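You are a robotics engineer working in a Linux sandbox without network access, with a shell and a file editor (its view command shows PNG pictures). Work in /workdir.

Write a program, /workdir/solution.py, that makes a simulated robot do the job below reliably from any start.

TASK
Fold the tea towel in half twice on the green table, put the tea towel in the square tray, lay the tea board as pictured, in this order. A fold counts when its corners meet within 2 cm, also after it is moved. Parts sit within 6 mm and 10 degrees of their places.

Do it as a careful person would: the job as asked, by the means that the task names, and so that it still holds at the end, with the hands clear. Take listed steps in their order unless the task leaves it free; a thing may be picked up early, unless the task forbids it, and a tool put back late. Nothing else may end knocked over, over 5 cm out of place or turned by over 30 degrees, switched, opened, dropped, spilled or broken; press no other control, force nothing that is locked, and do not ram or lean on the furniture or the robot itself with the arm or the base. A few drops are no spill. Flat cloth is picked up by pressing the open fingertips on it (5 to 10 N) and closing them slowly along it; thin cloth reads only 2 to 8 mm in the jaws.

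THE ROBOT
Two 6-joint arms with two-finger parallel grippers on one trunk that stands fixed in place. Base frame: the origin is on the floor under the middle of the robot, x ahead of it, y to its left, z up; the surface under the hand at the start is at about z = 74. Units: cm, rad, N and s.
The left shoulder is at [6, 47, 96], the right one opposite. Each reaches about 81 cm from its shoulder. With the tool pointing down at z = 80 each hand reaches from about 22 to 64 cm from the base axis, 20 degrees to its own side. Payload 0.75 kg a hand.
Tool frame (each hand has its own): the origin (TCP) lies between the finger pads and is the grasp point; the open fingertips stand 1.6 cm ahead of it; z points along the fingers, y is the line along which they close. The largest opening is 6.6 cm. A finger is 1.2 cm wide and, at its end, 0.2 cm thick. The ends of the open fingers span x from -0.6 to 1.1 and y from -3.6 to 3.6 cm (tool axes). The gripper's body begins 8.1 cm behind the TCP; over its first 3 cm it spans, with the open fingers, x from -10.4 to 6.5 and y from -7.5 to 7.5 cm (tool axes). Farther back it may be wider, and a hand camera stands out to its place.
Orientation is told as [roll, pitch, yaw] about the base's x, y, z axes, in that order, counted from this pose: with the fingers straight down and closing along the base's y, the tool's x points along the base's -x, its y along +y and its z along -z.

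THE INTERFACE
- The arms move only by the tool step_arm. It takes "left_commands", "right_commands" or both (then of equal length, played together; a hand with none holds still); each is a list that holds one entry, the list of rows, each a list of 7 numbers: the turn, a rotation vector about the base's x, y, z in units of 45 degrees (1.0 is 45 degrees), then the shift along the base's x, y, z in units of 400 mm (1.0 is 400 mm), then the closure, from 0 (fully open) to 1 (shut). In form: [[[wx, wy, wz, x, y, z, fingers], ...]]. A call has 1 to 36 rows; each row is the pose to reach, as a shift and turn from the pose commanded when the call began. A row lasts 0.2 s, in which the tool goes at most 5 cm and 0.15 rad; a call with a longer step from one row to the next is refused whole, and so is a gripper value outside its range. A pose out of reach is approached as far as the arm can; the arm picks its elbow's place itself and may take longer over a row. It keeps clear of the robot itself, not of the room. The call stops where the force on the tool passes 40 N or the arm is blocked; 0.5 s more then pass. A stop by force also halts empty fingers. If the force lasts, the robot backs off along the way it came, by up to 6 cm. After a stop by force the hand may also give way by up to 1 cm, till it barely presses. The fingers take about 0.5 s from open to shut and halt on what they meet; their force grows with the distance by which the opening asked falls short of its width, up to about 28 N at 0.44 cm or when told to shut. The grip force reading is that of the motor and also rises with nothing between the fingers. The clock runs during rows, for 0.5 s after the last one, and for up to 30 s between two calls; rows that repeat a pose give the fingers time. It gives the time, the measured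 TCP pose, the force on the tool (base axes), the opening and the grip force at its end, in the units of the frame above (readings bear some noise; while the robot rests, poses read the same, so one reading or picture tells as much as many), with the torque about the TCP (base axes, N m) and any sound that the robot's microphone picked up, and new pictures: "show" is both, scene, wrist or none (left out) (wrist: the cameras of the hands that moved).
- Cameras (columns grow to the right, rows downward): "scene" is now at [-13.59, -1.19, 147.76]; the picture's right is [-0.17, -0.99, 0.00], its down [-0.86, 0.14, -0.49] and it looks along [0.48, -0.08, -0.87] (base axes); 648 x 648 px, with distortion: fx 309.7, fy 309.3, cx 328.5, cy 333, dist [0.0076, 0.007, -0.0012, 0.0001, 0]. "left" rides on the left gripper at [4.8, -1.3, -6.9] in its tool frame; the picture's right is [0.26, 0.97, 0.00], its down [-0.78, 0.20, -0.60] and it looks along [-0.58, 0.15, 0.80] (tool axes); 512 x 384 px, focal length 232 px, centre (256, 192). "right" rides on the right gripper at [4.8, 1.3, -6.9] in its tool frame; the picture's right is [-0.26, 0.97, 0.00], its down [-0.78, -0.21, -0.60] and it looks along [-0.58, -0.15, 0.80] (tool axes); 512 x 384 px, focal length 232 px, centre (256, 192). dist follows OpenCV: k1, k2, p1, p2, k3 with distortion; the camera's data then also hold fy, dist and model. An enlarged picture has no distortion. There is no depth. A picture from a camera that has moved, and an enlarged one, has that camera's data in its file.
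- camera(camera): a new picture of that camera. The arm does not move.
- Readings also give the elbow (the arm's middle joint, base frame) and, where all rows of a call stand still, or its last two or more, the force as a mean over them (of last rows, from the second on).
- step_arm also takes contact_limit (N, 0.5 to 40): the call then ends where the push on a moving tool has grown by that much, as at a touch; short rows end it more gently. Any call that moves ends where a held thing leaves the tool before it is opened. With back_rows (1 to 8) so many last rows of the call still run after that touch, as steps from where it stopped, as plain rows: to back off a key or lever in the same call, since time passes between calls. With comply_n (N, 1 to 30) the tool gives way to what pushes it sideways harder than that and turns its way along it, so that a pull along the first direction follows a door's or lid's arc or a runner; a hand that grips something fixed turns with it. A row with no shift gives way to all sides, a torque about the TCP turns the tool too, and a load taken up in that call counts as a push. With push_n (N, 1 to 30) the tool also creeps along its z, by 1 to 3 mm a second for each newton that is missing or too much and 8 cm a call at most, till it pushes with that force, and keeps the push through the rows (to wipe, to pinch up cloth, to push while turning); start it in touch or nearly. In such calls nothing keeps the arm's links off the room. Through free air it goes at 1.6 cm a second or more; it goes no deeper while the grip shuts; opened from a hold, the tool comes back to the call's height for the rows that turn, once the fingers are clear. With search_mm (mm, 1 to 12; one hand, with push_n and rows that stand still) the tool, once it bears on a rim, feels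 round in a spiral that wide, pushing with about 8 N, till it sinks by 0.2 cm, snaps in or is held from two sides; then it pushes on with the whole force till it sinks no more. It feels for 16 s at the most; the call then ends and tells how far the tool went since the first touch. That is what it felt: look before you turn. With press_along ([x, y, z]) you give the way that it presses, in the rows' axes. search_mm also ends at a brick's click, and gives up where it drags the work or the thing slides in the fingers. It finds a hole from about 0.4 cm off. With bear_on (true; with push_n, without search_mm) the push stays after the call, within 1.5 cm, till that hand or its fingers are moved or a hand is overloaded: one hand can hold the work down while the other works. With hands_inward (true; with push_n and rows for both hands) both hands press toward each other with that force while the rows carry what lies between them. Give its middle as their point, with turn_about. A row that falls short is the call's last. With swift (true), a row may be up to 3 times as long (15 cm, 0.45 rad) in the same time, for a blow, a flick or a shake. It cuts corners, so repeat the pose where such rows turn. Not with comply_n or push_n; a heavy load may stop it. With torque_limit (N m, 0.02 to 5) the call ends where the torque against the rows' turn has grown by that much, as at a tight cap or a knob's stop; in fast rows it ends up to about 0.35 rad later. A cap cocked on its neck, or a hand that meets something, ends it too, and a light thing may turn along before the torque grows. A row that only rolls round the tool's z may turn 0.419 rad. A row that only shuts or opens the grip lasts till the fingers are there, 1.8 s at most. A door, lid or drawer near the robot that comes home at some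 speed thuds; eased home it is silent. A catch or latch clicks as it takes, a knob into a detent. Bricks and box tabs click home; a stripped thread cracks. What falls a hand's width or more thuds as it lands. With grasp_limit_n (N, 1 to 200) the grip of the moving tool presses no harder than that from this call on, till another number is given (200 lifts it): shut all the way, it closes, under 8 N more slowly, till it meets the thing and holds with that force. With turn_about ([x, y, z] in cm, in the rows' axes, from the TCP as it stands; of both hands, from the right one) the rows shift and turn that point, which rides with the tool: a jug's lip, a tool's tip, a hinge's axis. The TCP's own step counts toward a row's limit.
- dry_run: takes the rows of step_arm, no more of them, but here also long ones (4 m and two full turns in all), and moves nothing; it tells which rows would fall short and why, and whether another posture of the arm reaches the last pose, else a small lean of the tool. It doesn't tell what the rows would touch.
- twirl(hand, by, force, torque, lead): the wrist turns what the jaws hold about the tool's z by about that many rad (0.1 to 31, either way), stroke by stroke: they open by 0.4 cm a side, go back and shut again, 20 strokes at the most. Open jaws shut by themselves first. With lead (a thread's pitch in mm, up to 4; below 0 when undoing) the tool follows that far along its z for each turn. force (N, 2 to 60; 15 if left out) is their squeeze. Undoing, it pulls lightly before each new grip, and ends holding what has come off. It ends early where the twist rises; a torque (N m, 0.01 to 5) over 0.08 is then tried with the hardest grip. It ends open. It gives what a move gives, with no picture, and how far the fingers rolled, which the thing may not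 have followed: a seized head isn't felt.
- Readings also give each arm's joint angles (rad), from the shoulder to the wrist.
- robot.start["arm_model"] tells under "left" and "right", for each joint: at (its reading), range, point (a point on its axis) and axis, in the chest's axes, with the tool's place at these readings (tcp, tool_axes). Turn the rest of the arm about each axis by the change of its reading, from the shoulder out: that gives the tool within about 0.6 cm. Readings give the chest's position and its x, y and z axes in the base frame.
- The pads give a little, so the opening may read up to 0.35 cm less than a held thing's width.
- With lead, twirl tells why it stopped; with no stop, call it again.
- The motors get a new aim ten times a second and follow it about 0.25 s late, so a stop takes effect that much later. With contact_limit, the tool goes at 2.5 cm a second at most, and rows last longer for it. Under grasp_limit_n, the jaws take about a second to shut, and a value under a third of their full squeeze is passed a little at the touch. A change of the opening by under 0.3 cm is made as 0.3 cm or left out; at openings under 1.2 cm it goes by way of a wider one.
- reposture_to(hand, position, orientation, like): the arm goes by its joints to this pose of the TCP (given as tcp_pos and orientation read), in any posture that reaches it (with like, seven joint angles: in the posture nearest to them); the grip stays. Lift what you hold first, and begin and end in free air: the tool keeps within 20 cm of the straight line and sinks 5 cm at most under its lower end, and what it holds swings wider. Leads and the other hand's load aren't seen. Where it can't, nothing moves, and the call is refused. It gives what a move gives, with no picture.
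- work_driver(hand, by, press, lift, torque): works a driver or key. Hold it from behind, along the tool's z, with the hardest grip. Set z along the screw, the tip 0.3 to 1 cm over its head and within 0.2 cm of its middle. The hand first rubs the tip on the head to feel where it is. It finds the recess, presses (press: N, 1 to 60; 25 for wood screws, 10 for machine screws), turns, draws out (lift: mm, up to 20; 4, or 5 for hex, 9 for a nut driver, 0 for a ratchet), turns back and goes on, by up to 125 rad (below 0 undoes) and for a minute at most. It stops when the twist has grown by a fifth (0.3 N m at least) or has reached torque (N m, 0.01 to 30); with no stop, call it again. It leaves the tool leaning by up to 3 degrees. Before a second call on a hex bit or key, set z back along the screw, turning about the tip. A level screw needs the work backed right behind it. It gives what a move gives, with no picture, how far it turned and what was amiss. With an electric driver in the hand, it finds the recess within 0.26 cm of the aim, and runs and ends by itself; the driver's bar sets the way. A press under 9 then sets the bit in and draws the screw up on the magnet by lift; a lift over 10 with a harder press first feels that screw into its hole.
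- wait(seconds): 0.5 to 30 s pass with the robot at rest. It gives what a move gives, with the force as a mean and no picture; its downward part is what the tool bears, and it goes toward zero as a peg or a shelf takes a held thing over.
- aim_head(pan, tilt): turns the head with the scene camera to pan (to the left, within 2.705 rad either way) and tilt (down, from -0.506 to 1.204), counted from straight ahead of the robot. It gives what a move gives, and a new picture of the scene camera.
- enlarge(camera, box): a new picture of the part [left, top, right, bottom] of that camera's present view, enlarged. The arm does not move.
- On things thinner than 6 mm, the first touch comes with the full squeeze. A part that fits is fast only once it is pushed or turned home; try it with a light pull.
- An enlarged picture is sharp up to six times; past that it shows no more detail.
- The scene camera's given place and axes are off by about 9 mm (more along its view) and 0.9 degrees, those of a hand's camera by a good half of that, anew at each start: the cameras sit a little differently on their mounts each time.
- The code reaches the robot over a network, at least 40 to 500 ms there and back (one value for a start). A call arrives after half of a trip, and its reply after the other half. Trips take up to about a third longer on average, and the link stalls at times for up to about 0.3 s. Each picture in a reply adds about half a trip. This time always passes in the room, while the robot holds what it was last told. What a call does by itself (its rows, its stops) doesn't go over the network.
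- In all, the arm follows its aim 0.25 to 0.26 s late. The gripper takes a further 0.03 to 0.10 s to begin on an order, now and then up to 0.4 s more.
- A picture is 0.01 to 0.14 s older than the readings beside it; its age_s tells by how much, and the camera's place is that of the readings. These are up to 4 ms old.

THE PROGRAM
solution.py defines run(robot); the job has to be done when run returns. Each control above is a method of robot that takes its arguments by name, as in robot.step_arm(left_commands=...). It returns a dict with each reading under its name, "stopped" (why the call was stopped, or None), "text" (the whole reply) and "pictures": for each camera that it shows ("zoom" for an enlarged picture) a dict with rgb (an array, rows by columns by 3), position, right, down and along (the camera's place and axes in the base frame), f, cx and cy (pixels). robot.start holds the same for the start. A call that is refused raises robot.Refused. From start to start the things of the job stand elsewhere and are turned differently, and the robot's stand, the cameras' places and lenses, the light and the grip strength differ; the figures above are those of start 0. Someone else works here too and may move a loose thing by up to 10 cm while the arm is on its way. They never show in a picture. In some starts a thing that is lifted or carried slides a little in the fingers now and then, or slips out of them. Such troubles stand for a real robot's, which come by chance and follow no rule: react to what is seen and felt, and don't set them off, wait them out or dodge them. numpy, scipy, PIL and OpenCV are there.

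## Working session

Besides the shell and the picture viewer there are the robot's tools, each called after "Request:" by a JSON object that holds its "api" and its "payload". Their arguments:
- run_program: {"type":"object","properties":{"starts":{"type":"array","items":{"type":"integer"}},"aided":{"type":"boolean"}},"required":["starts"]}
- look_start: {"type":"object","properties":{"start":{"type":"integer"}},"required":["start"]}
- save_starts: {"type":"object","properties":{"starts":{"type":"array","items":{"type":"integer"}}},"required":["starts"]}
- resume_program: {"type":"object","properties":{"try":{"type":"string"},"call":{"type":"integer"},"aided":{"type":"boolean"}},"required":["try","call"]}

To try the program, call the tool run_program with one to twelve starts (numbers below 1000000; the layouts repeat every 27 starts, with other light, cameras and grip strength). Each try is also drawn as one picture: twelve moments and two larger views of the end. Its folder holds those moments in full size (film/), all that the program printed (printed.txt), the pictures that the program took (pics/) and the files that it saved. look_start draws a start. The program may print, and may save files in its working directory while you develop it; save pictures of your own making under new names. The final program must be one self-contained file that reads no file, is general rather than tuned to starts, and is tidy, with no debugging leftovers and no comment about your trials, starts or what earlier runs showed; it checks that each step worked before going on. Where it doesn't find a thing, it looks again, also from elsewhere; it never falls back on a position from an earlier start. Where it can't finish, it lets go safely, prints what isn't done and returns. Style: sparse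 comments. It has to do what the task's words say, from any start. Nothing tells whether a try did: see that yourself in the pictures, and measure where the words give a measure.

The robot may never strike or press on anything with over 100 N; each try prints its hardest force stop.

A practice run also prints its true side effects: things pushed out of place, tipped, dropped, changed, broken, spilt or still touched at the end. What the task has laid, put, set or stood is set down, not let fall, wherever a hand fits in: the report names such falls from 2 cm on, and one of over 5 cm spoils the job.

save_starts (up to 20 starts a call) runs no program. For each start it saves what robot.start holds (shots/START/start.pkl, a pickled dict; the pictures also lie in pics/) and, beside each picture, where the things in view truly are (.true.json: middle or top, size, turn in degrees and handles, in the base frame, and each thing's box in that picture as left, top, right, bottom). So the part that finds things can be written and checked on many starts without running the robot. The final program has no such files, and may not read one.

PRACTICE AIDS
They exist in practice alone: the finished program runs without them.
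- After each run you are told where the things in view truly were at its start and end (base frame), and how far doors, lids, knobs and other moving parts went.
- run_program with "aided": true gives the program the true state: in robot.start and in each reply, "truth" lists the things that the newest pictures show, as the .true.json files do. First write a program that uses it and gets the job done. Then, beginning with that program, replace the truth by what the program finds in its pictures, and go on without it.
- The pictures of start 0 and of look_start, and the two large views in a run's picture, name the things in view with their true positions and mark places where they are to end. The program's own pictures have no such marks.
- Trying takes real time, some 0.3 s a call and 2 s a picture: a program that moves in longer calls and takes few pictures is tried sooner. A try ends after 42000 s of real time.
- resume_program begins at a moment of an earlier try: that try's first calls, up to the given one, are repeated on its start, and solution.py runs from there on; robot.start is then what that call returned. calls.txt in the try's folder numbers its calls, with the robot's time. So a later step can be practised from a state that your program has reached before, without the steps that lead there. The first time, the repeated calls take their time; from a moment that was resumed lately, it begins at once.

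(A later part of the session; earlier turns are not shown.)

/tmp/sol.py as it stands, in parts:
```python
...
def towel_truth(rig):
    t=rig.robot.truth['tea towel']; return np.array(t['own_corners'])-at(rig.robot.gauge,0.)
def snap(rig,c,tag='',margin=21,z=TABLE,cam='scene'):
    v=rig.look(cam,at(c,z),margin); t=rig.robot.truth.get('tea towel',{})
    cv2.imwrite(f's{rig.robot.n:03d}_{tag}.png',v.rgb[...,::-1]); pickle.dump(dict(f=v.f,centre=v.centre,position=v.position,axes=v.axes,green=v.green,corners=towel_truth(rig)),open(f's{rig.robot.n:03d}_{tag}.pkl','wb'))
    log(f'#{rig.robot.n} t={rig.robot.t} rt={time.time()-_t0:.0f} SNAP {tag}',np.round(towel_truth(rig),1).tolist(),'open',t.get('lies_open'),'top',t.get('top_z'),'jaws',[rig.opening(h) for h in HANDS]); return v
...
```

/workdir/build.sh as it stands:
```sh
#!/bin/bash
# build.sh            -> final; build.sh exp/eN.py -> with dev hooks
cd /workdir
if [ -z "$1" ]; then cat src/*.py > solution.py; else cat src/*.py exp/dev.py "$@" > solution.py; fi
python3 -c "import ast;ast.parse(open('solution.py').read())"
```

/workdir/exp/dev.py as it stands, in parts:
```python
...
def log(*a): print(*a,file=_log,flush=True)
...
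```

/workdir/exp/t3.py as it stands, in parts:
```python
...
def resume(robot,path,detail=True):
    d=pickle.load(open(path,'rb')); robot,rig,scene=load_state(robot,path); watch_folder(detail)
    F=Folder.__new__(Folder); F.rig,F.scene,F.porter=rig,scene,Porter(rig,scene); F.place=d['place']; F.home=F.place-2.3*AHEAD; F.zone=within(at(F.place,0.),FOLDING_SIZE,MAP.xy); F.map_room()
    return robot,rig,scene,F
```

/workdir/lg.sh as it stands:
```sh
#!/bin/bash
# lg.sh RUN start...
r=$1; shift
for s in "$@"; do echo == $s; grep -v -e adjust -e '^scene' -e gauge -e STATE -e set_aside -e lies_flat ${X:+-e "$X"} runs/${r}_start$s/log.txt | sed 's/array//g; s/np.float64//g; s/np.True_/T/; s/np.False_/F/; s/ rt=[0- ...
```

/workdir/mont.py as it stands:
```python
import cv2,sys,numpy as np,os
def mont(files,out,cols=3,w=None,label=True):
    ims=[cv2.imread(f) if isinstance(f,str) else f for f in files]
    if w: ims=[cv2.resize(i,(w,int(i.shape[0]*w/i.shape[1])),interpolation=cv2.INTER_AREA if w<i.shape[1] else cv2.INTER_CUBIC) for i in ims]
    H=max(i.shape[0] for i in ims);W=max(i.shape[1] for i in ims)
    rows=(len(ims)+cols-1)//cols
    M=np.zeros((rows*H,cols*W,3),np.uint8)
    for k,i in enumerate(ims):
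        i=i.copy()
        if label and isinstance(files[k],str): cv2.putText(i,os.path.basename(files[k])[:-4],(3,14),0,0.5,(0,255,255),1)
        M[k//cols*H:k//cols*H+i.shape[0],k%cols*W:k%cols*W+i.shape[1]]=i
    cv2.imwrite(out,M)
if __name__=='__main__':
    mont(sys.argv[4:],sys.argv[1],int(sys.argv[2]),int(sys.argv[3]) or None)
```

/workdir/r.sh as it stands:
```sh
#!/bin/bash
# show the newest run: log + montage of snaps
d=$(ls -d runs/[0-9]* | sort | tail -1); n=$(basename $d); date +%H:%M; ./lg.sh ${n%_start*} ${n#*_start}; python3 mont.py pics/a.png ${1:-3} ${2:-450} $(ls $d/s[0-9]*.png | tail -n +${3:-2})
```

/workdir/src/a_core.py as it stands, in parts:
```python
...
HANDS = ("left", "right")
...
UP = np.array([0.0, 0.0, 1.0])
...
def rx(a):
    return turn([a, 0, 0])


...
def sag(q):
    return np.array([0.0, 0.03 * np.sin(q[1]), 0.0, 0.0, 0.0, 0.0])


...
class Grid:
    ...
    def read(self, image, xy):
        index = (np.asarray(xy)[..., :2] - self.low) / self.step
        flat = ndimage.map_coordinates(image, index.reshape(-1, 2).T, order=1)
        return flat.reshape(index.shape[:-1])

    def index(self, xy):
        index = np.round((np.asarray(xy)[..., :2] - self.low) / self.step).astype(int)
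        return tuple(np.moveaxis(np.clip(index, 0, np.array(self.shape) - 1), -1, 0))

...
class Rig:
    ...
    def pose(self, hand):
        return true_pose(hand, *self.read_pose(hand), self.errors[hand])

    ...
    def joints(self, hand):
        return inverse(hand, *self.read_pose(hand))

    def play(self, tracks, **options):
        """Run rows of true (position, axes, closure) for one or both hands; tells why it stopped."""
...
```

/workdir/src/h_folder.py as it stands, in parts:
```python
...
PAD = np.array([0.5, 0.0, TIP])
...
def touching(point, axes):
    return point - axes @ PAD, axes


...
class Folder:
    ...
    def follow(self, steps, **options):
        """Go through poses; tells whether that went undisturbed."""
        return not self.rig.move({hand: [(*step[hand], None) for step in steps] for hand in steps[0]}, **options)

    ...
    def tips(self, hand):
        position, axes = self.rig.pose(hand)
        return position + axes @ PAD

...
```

View /workdir/pics/a.png

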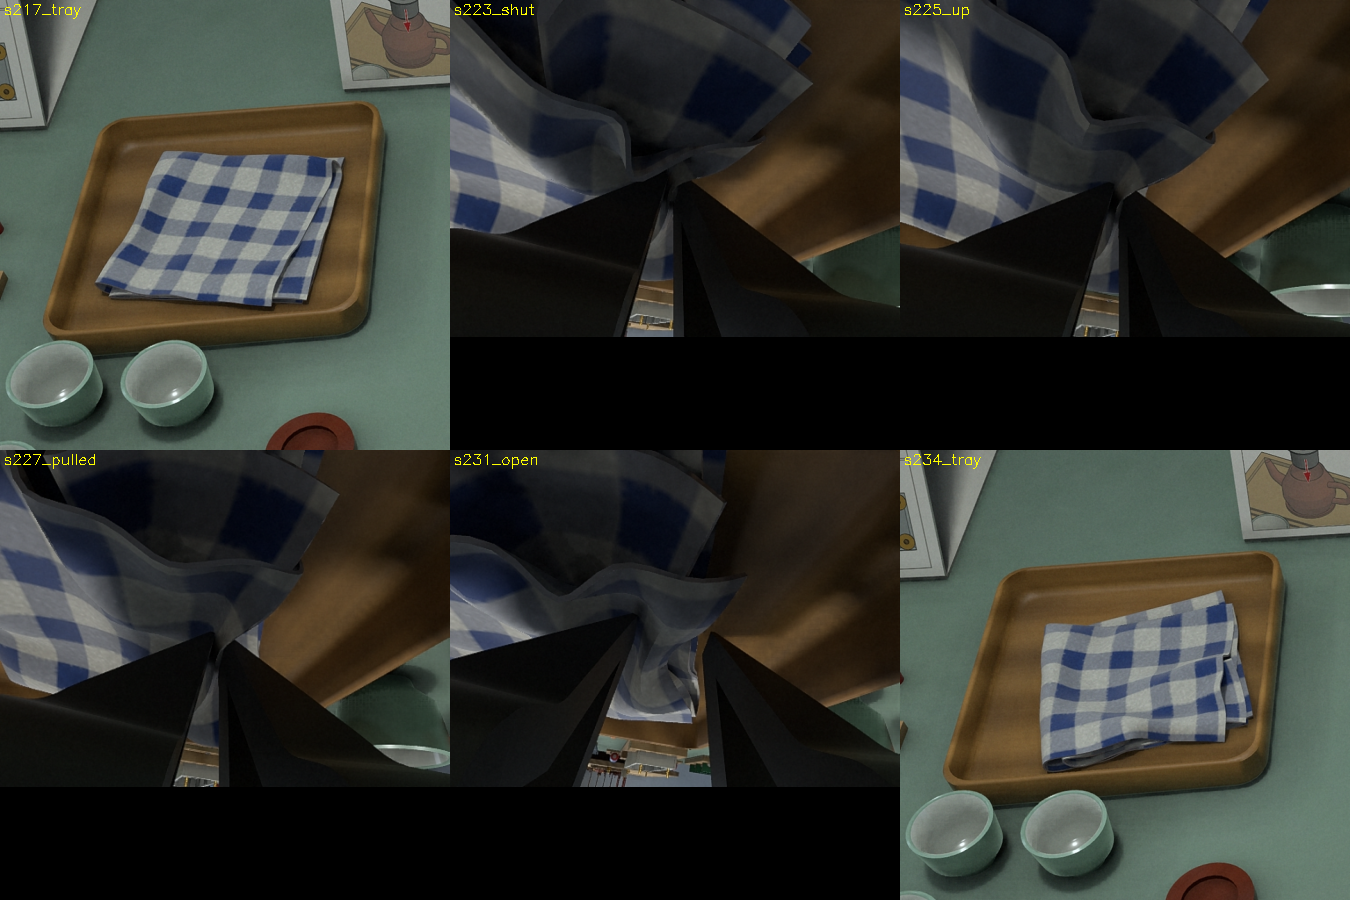

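```bash
cd /workdir && for r in 054 055 056; do echo == $r; grep -h "pinch\|SNAP" runs/${r}_start14/log.txt | sed 's/array//g; s/ rt=[0-9]*//; s/  */ /g' | head -9 | cut -c1-200; done; diff runs/054_start14/solution.py runs/055_start14/solution.py | head -120
```

```text
== 054
#167 t=309.9 SNAP [[26.4, 6.2, 0.1], [55.0, 6.0, 0.1], [55.0, 6.4, 0.2], [26.5, 6.3, 0.2]] top 75.0
#172 t=325.7 pinch True [('right', ([40.96, -4.39]), 90, 32, 'tip-aim', ([ 0.31, -0.01, 0.43]), 0.56)]
#179 t=343.9 pinch True [('left', ([40.94, 4.21]), -90, 41, 'tip-aim', ([ 0.34, -0.18, 0.43]), 0.74)]
#180 t=343.9 SNAP shut [[29.9, 5.3, 74.1], [52.5, 4.5, 74.1], [52.3, 4.8, 74.1], [30.3, 5.4, 74.2]] open 0.4 top 79.4 jaws [0.74, 0.34]
#183 t=349.3 SNAP w [[27.4, 5.8, 76.5], [28.8, 5.6, 76.7], [29.3, 6.0, 77.1], [27.1, 5.4, 77.0]] open 0.07 top 91.1 jaws [0.41, 0.34]
#185 t=352.2 SNAP w [[29.0, 6.1, 74.1], [30.6, 5.3, 74.4], [31.0, 6.3, 74.1], [29.5, 6.1, 74.4]] open 0.21 top 82.3 jaws [0.41, 0.32]
#187 t=354.0 SNAP w [[30.8, 6.8, 74.1], [31.4, 5.7, 74.2], [31.9, 6.6, 74.1], [31.3, 6.7, 74.4]] open 0.24 top 77.6 jaws [0.41, 0.32]
#191 t=361.1 SNAP [[30.6, 6.8, 0.1], [31.3, 5.7, 0.1], [31.8, 6.5, 0.1], [31.1, 6.6, 0.4]] top 76.1
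#197 t=377.6 pinch True [('left', ([43.28, -1.34]), -95, 22, 'tip-aim', ([-0.14, -0.1 , 0.33]), 0.76)]
== 055
#167 t=309.9 SNAP [[26.4, 6.2, 0.1], [55.0, 6.0, 0.1], [55.0, 6.4, 0.2], [26.5, 6.3, 0.2]] top 75.0
#172 t=326.1 pinch True [('right', ([40.96, -4.39]), 90, 32, 'tip-aim', ([0.35, 0.1 , 0.43]), 0.52)]
#179 t=343.5 pinch True [('left', ([40.94, 4.21]), -90, 41, 'tip-aim', ([ 0.03, -0.14, 0.43]), 0.79)]
#180 t=343.5 SNAP shut [[30.3, 5.5, 74.1], [52.2, 4.5, 74.1], [52.1, 4.9, 74.2], [30.7, 5.6, 74.2]] open 0.4 top 79.3 jaws [0.79, 0.52]
#183 t=348.8 SNAP w [[27.3, 5.7, 76.5], [29.1, 5.7, 76.9], [29.8, 6.1, 77.4], [26.3, 6.3, 78.4]] open 0.08 top 91.4 jaws [0.4, 0.52]
#185 t=351.8 SNAP w [[29.5, 6.5, 74.1], [31.1, 6.2, 74.2], [32.2, 6.8, 74.1], [31.4, 7.3, 74.4]] open 0.21 top 82.2 jaws [0.38, 0.49]
#187 t=353.4 SNAP w [[30.8, 6.9, 74.6], [31.6, 6.3, 74.4], [32.6, 6.9, 74.1], [32.8, 7.5, 74.6]] open 0.24 top 77.7 jaws [0.4, 0.49]
#191 t=360.5 SNAP [[30.7, 6.9, 0.6], [31.5, 6.3, 0.4], [32.5, 6.8, 0.1], [32.4, 7.5, 0.7]] top 76.0
#197 t=372.1 pinch True [('left', ([43.42, -1.24]), -97, 22, 'tip-aim', ([-0.02, -0.13, 0.34]), 0.31)]
== 056
#167 t=309.9 SNAP [[26.4, 6.2, 0.1], [55.0, 6.0, 0.1], [55.0, 6.4, 0.2], [26.5, 6.3, 0.2]] top 75.0
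#172 t=326.1 pinch True [('right', ([40.96, -4.39]), 90, 32, 'tip-aim', ([0.39, 0.07, 0.45]), 0.34)]
#179 t=336.4 SNAP land [[28.5, 4.4, 74.1], [53.2, 4.4, 74.1], [53.1, 4.7, 74.2], [28.6, 4.5, 74.2]] open 0.42 top 79.2 jaws [4.88, 0.34]
#180 t=338.8 pinch True [('left', ([40.94, 4.21]), -90, 41, 'tip-aim', ([ 0.02, -0.17, 0.44]), 0.5)]
#181 t=338.8 SNAP shut [[31.0, 5.9, 74.1], [52.2, 4.8, 74.1], [52.2, 5.1, 74.2], [31.2, 6.0, 74.2]] open 0.39 top 79.3 jaws [0.5, 0.34]
#184 t=343.7 SNAP w [[27.4, 5.8, 76.7], [29.1, 5.3, 76.8], [29.5, 5.7, 76.8], [27.3, 6.6, 78.3]] open 0.08 top 91.1 jaws [0.5, 0.34]
#186 t=347.5 SNAP w [[31.4, 6.7, 74.2], [32.2, 5.8, 74.2], [33.0, 6.7, 74.1], [32.8, 7.4, 74.2]] open 0.24 top 77.9 jaws [0.49, 0.32]
#190 t=354.6 SNAP [[31.3, 6.6, 0.3], [32.1, 5.8, 0.2], [32.9, 6.6, 0.1], [32.9, 7.4, 0.2]] top 76.6
#195 t=362.2 SNAP land [[31.3, 6.6, 74.2], [32.1, 5.7, 74.1], [33.0, 6.6, 74.1], [33.0, 7.6, 74.5]] open 0.27 top 76.6 jaws [3.74, 6.61]
1896c1896
<         backs = np.interp(to_go, [0, 9, 20, to_go[0]], [0.4, 0.55, 0.55, 0.3])
---
>         tilts = np.interp(to_go, [0, 4, 24, to_go[0]], [0.1, 0.4, 0.4, 0.0])
1898,1899c1898,1899
<         return [{"left": holding("left", xy, height, grip.yaw + turned, 0.25 * heading(grip.yaw + turned) - back * along)}
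<                 for xy, along, turned, height, back in zip(way, facing, turns, heights, backs)]
---
>         return [{"left": holding("left", xy, height, grip.yaw + turned, grip.pitch * heading(grip.yaw + turned) + tilt * along)}
>                 for xy, along, turned, height, tilt in zip(way, facing, turns, heights, tilts)]
```

```bash
cd /workdir && python3 mont.py pics/a.png 4 400 $(ls runs/054_start14/s1[78]*.png | head -6) $(ls runs/055_start14/s1[78]*.png | head -6); ls runs/054_start14/s1[78]*.png runs/055_start14/s1[78]*.png
```

```text
runs/054_start14/s180_shut.png
runs/054_start14/s183_w.png
runs/054_start14/s185_w.png
runs/054_start14/s187_w.png
runs/055_start14/s180_shut.png
runs/055_start14/s183_w.png
runs/055_start14/s185_w.png
runs/055_start14/s187_w.png
```

View /workdir/pics/a.png

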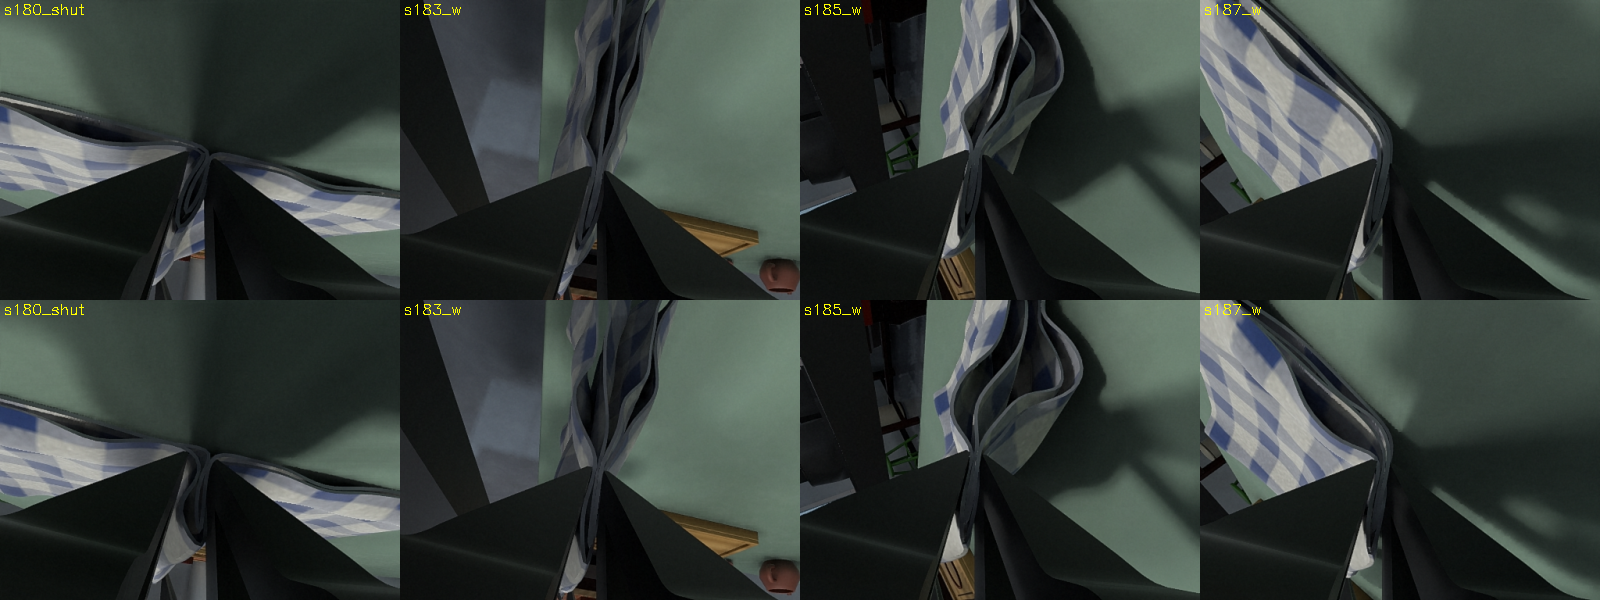

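```bash
cd /workdir && cat > exp/e27.py <<'E'
SRC='/workdir/runs/032_start14/h1.pkl'
def mid_resume(robot,path,n,closed=HANDS):
    robot,rig,scene,F=resume(robot,path,False); robot.n=n
    for h in HANDS:
        rig.closure[h]=1.0 if h in closed else 0.0; rig.aim[h]=rig.joints(h)-sag(rig.joints(h))
    return robot,rig,scene,F
def rel(rig):
    c=towel_truth(rig); return np.round(c-c[0],1).tolist()
def run(robot):
    robot,rig,scene,F=mid_resume(robot,SRC,183)
    try:
        m=(F.tips('left')+F.tips('right'))/2
        def sn(tag):
            snap(rig,m[:2],tag,11,m[2]-6); snap(rig,F.tips('left')[:2],tag+'w',7,m[2]-6,'left'); log('    ',rel(rig))
        sn('a')
        P={h:rig.pose(h) for h in HANDS}
        rig.play({h:[(P[h][0]+z*UP,P[h][1],1.0) for z in (4,4,0,0,4,4,0,0)] for h in HANDS}); sn('b')
    except Exception: log(traceback.format_exc()); print('crash')
E
./build.sh exp/t3.py exp/e27.py
```

```text
(no output)
```

Request:
{"api": "resume_program", "payload": {"try": "055_start14", "call": 183, "aided": true}}

```text
start 14: the program ran to its end; ended at 353 s after 5 calls; force stops 0; side effects: te towel is still touched; picture: runs/066_start14/film.png
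truly, at the start (base frame, cm): tea towel middle [50.2, -4.2, 75.9], its own corners [[45.4, 4.7, 74.1], [46.4, -7.1, 74.1], [57.8, -11.8, 74.1], [59.2, 6.2, 74.1]], 34% lying open; green table top [58.8, 25.0, 74.0], turned 90.0 degrees; basket top [56.6, 32.5, 74.5], turned -88.0 degrees; bamboo tea board middle [43.8, -33.5, 75.1], turned -90.0 degrees; cup stand middle [32.3, 32.2, 74.6], turned -50.0 degrees; celadon cup middle [33.9, 41.7, 76.0], turned 36.0 degrees; cup stand middle [35.4, 7.7, 74.6], turned -57.0 degrees; celadon cup middle [41.1, 33.1, 76.0], turned -87.0 degrees; cup stand middle [28.7, 20.9, 74.6], turned -93.0 degrees; celadon cup middle [50.2, 12.7, 76.0], turned 129.0 degrees; small clay pot middle [72.6, -35.0, 76.8], turned 148.0 degrees; steel infuser middle [64.6, 11.3, 75.8], turned 162.0 degrees; clay lid middle [51.5, -14.4, 75.5], turned 83.0 degrees; square tray middle [56.6, 32.5, 75.5], turned -88.0 degrees; thumb nut middle [35.8, 48.0, 74.5], turned -90.0 degrees; circuit board middle [43.8, 50.5, 75.0], turned -90.0 degrees
truly, at the end (base frame, cm): tea towel middle [28.2, -0.6, 84.4], its own corners [[28.5, 5.7, 77.3], [30.4, 5.7, 77.7], [31.0, 6.1, 78.3], [27.3, 6.4, 79.1]], 7% lying open; green table top [58.8, 25.0, 74.0], turned 90.0 degrees; basket top [56.6, 32.5, 74.5], turned -88.0 degrees; bamboo tea board middle [43.8, -33.5, 75.1], turned -90.0 degrees; cup stand middle [32.3, 32.2, 74.6], turned -50.0 degrees; celadon cup middle [33.9, 41.7, 76.0], turned 36.0 degrees; cup stand middle [36.4, 23.7, 74.6], turned -47.0 degrees; celadon cup middle [41.1, 33.1, 76.0], turned -87.0 degrees; cup stand middle [28.7, 20.9, 74.6], turned -93.0 degrees; celadon cup middle [41.6, 40.5, 76.0], turned 129.0 degrees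; small clay pot middle [72.6, -35.0, 76.8], turned 148.0 degrees; steel infuser middle [64.6, 11.3, 75.8], turned 162.0 degrees; clay lid middle [63.5, -40.7, 75.5], turned 54.0 degrees; square tray middle [56.6, 32.5, 75.5], turned -88.0 degrees
```

```bash
cd /workdir && ./r.sh 2 700 1
```

```text
12:14
== 14
#184 t=348.9 SNAP a [[27.9, 5.7, 76.5], [29.7, 5.7, 77.0], [30.3, 6.2, 77.5], [26.4, 6.3, 78.4]] open 0.08 top 91.4 jaws [0.4, 0.52]
#185 t=348.9 SNAP aw [[27.8, 5.7, 76.5], [29.6, 5.7, 77.0], [30.2, 6.2, 77.5], [26.8, 6.4, 78.4]] open 0.08 top 91.4 jaws [0.4, 0.52]
 [[0.0, 0.0, 0.0], [1.8, 0.0, 0.5], [2.4, 0.5, 1.0], [-1.0, 0.7, 1.9]]
#187 t=352.4 SNAP b [[27.5, 5.7, 77.3], [29.4, 5.8, 77.7], [30.1, 6.2, 78.3], [26.4, 6.4, 79.1]] open 0.08 top 92.1 jaws [0.4, 0.52]
#188 t=352.4 SNAP bw [[27.7, 5.7, 77.3], [29.7, 5.7, 77.7], [30.3, 6.1, 78.3], [26.3, 6.4, 79.1]] open 0.07 top 92.1 jaws [0.4, 0.52]
 [[0.0, 0.0, 0.0], [2.0, 0.0, 0.4], [2.6, 0.4, 1.0], [-1.4, 0.7, 1.8]]
```

View /workdir/pics/a.png

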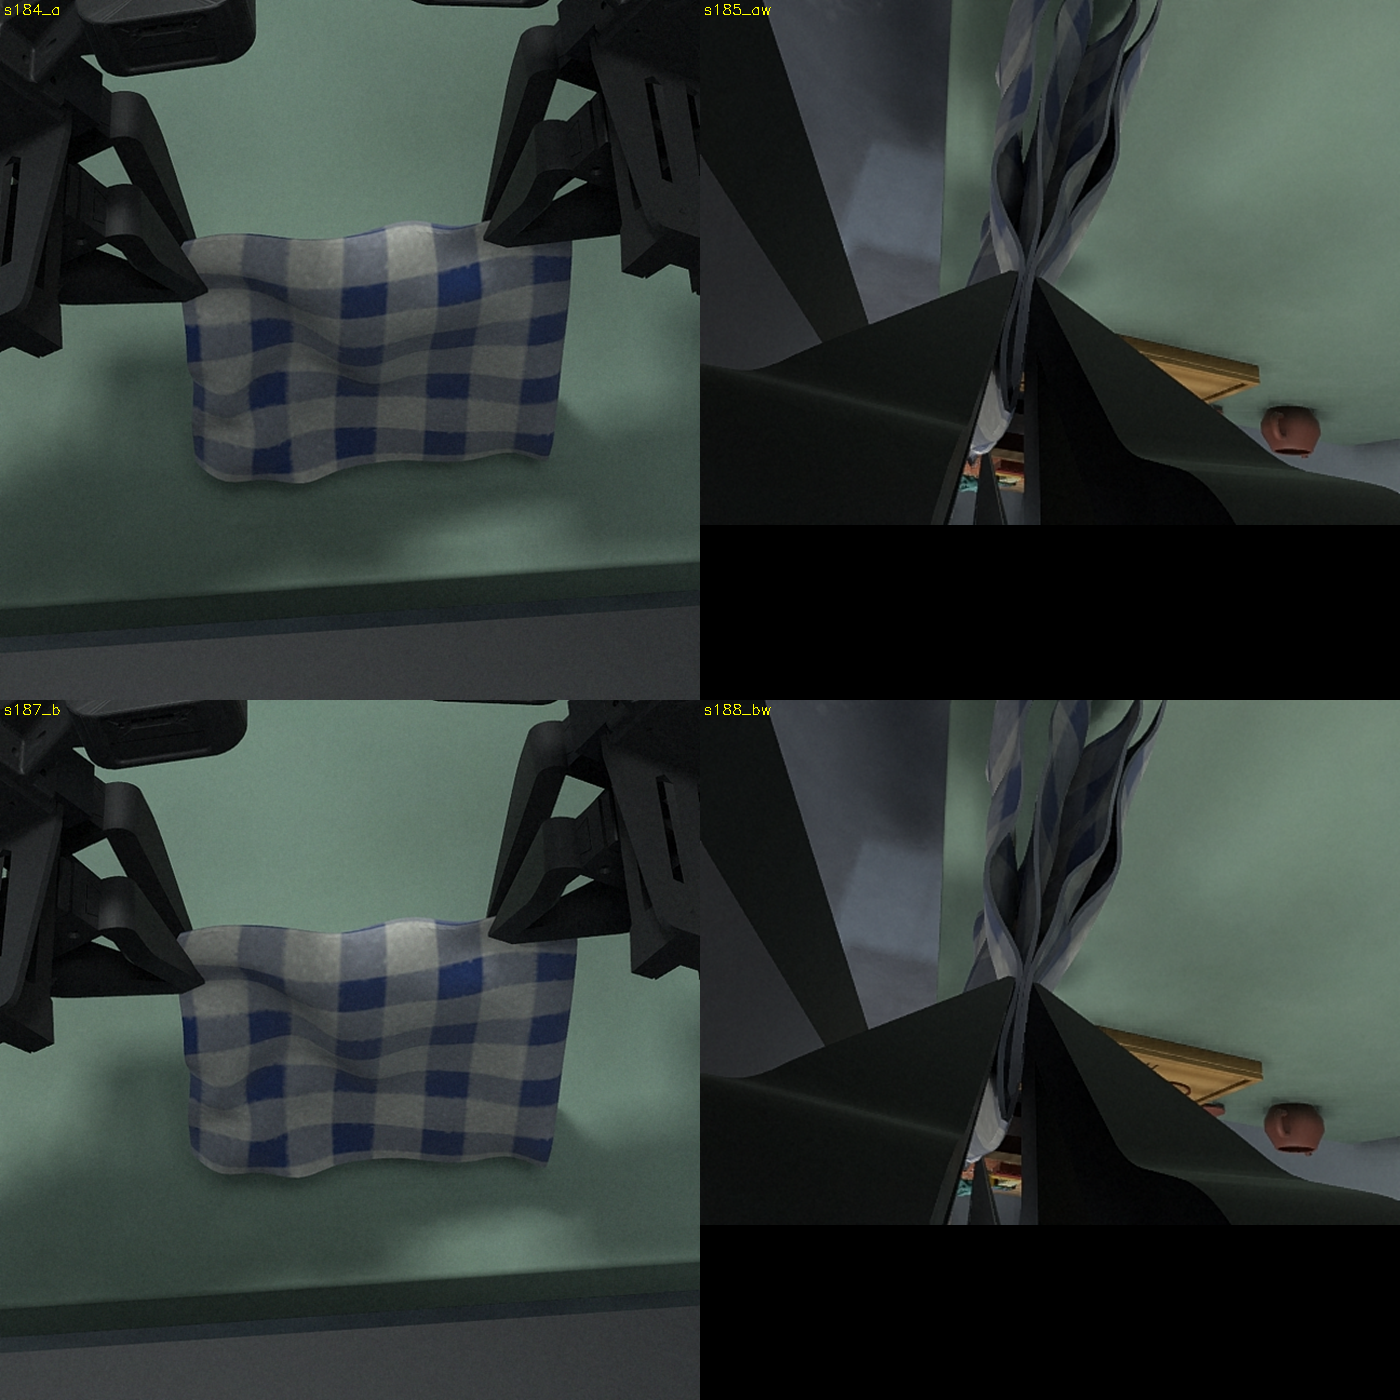

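```bash
cd /workdir && python3 - <<'E'
s=open('exp/e27.py').read()
i=s.index("        sn('a')"); j=s.index("    except Exception")
s=s[:i]+'''        P={h:rig.pose(h) for h in HANDS}; log([F.tips(h) for h in HANDS])
        def to(tag,d=(0,0,0),rl=0.,rr=0.):
            L=touching(P['left'][0]+P['left'][1]@PAD+d,rx(rl)@P['left'][1]); R=touching(P['right'][0]+P['right'][1]@PAD,rx(rr)@P['right'][1])
            F.follow([{'left':L,'right':R}],rows=4); snap(rig,m[:2],tag,10,m[2]-6); log('    ',tag,rel(rig),F.tips('left')-F.tips('right'))
        to('up',(0,0,1.5)); to('down',(0,0,-1.5)); to('in',(0,-1,0)); to('out',(0,0.9,0)); to('rotp',(0,0,0),0.2); to('rotm',(0,0,0),-0.25); to('fwd',(1.5,0,0)); to('back',(-1.5,0,0)); to('out2',(0,1.8,0))
'''+s[j:]
open('exp/e27.py','w').write(s)
E
./build.sh exp/t3.py exp/e27.py
```

```text
(no output)
```

Request:
{"api": "resume_program", "payload": {"try": "055_start14", "call": 183, "aided": true}}

```text
start 14: the program ran to its end; ended at 364 s after 18 calls; force stops 0; side effects: te towel is still touched; picture: runs/067_start14/film.png
truly, at the start (base frame, cm): tea towel middle [50.2, -4.2, 75.9], its own corners [[45.4, 4.7, 74.1], [46.4, -7.1, 74.1], [57.8, -11.8, 74.1], [59.2, 6.2, 74.1]], 34% lying open; green table top [58.8, 25.0, 74.0], turned 90.0 degrees; basket top [56.6, 32.5, 74.5], turned -88.0 degrees; bamboo tea board middle [43.8, -33.5, 75.1], turned -90.0 degrees; cup stand middle [32.3, 32.2, 74.6], turned -50.0 degrees; celadon cup middle [33.9, 41.7, 76.0], turned 36.0 degrees; cup stand middle [35.4, 7.7, 74.6], turned -57.0 degrees; celadon cup middle [41.1, 33.1, 76.0], turned -87.0 degrees; cup stand middle [28.7, 20.9, 74.6], turned -93.0 degrees; celadon cup middle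 [50.2, 12.7, 76.0], turned 129.0 degrees; small clay pot middle [72.6, -35.0, 76.8], turned 148.0 degrees; steel infuser middle [64.6, 11.3, 75.8], turned 162.0 degrees; clay lid middle [51.5, -14.4, 75.5], turned 83.0 degrees; square tray middle [56.6, 32.5, 75.5], turned -88.0 degrees; thumb nut middle [35.8, 48.0, 74.5], turned -90.0 degrees; circuit board middle [43.8, 50.5, 75.0], turned -90.0 degrees
truly, at the end (base frame, cm): tea towel middle [28.4, 0.7, 83.9], its own corners [[27.7, 7.1, 76.7], [29.6, 7.1, 77.1], [30.2, 7.3, 77.6], [27.3, 7.6, 78.6]], 7% lying open; green table top [58.8, 25.0, 74.0], turned 90.0 degrees; basket top [56.6, 32.5, 74.5], turned -88.0 degrees; bamboo tea board middle [43.8, -33.5, 75.1], turned -90.0 degrees; cup stand middle [32.3, 32.2, 74.6], turned -50.0 degrees; celadon cup middle [33.9, 41.7, 76.0], turned 36.0 degrees; cup stand middle [36.4, 23.7, 74.6], turned -47.0 degrees; celadon cup middle [41.1, 33.1, 76.0], turned -87.0 degrees; cup stand middle [28.7, 20.9, 74.6], turned -93.0 degrees; celadon cup middle [41.6, 40.5, 76.0], turned 129.0 degrees; small clay pot middle [72.6, -35.0, 76.8], turned 148.0 degrees; steel infuser middle [64.6, 11.3, 75.8], turned 162.0 degrees; square tray middle [56.6, 32.5, 75.5], turned -88.0 degrees; thumb nut middle [30.8, 48.0, 74.5], turned -90.0 degrees; thumb nut middle [35.8, 48.0, 74.5], turned -90.0 degrees
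```

```bash
cd /workdir && X=SNAP ./r.sh 3 480 1
```

```text
12:26
== 14
[([27.74, 5.42, 88.33]), ([28.02, -5.21, 90.01])]
 up [[0.0, 0.0, 0.0], [2.8, -0.6, 0.6], [3.7, 0.1, 1.4], [-2.4, 0.8, 2.0]] [-0.26 10.64 0.3 ]
 down [[0.0, 0.0, 0.0], [1.5, 0.1, 0.3], [1.9, 0.1, 0.7], [-0.3, 0.8, 1.6]] [-0.27 10.69 -2.85]
 in [[0.0, 0.0, 0.0], [2.0, -0.1, 0.5], [2.6, -0.3, 0.9], [-1.4, 0.8, 1.9]] [-0.38 9.47 -1.81]
 out [[0.0, 0.0, 0.0], [2.0, 0.0, 0.3], [2.5, 0.1, 0.8], [-0.5, 0.6, 1.8]] [-0.28 11.42 -1.75]
 rotp [[0.0, 0.0, 0.0], [1.4, 0.0, 0.3], [2.2, 0.1, 0.6], [-0.1, 0.4, 1.6]] [-0.06 10.85 -1.55]
 rotm [[0.0, 0.0, 0.0], [2.0, -0.6, 0.6], [2.5, 0.4, 1.1], [-1.9, 1.0, 1.9]] [-0.45 10.57 -2.2 ]
 fwd [[0.0, 0.0, 0.0], [2.1, -0.3, 0.5], [2.4, 0.2, 0.9], [-1.6, 0.7, 2.0]] [ 1.39 10.49 -1.66]
 back [[0.0, 0.0, 0.0], [1.6, 0.2, 0.4], [2.0, 0.6, 0.8], [-0.3, 0.6, 1.8]] [-1.78 10.86 -2.01]
 out2 [[0.0, 0.0, 0.0], [1.9, 0.0, 0.4], [2.3, 0.2, 0.9], [-0.6, 0.5, 1.8]] [-0.29 11.92 -1.7 ]
```

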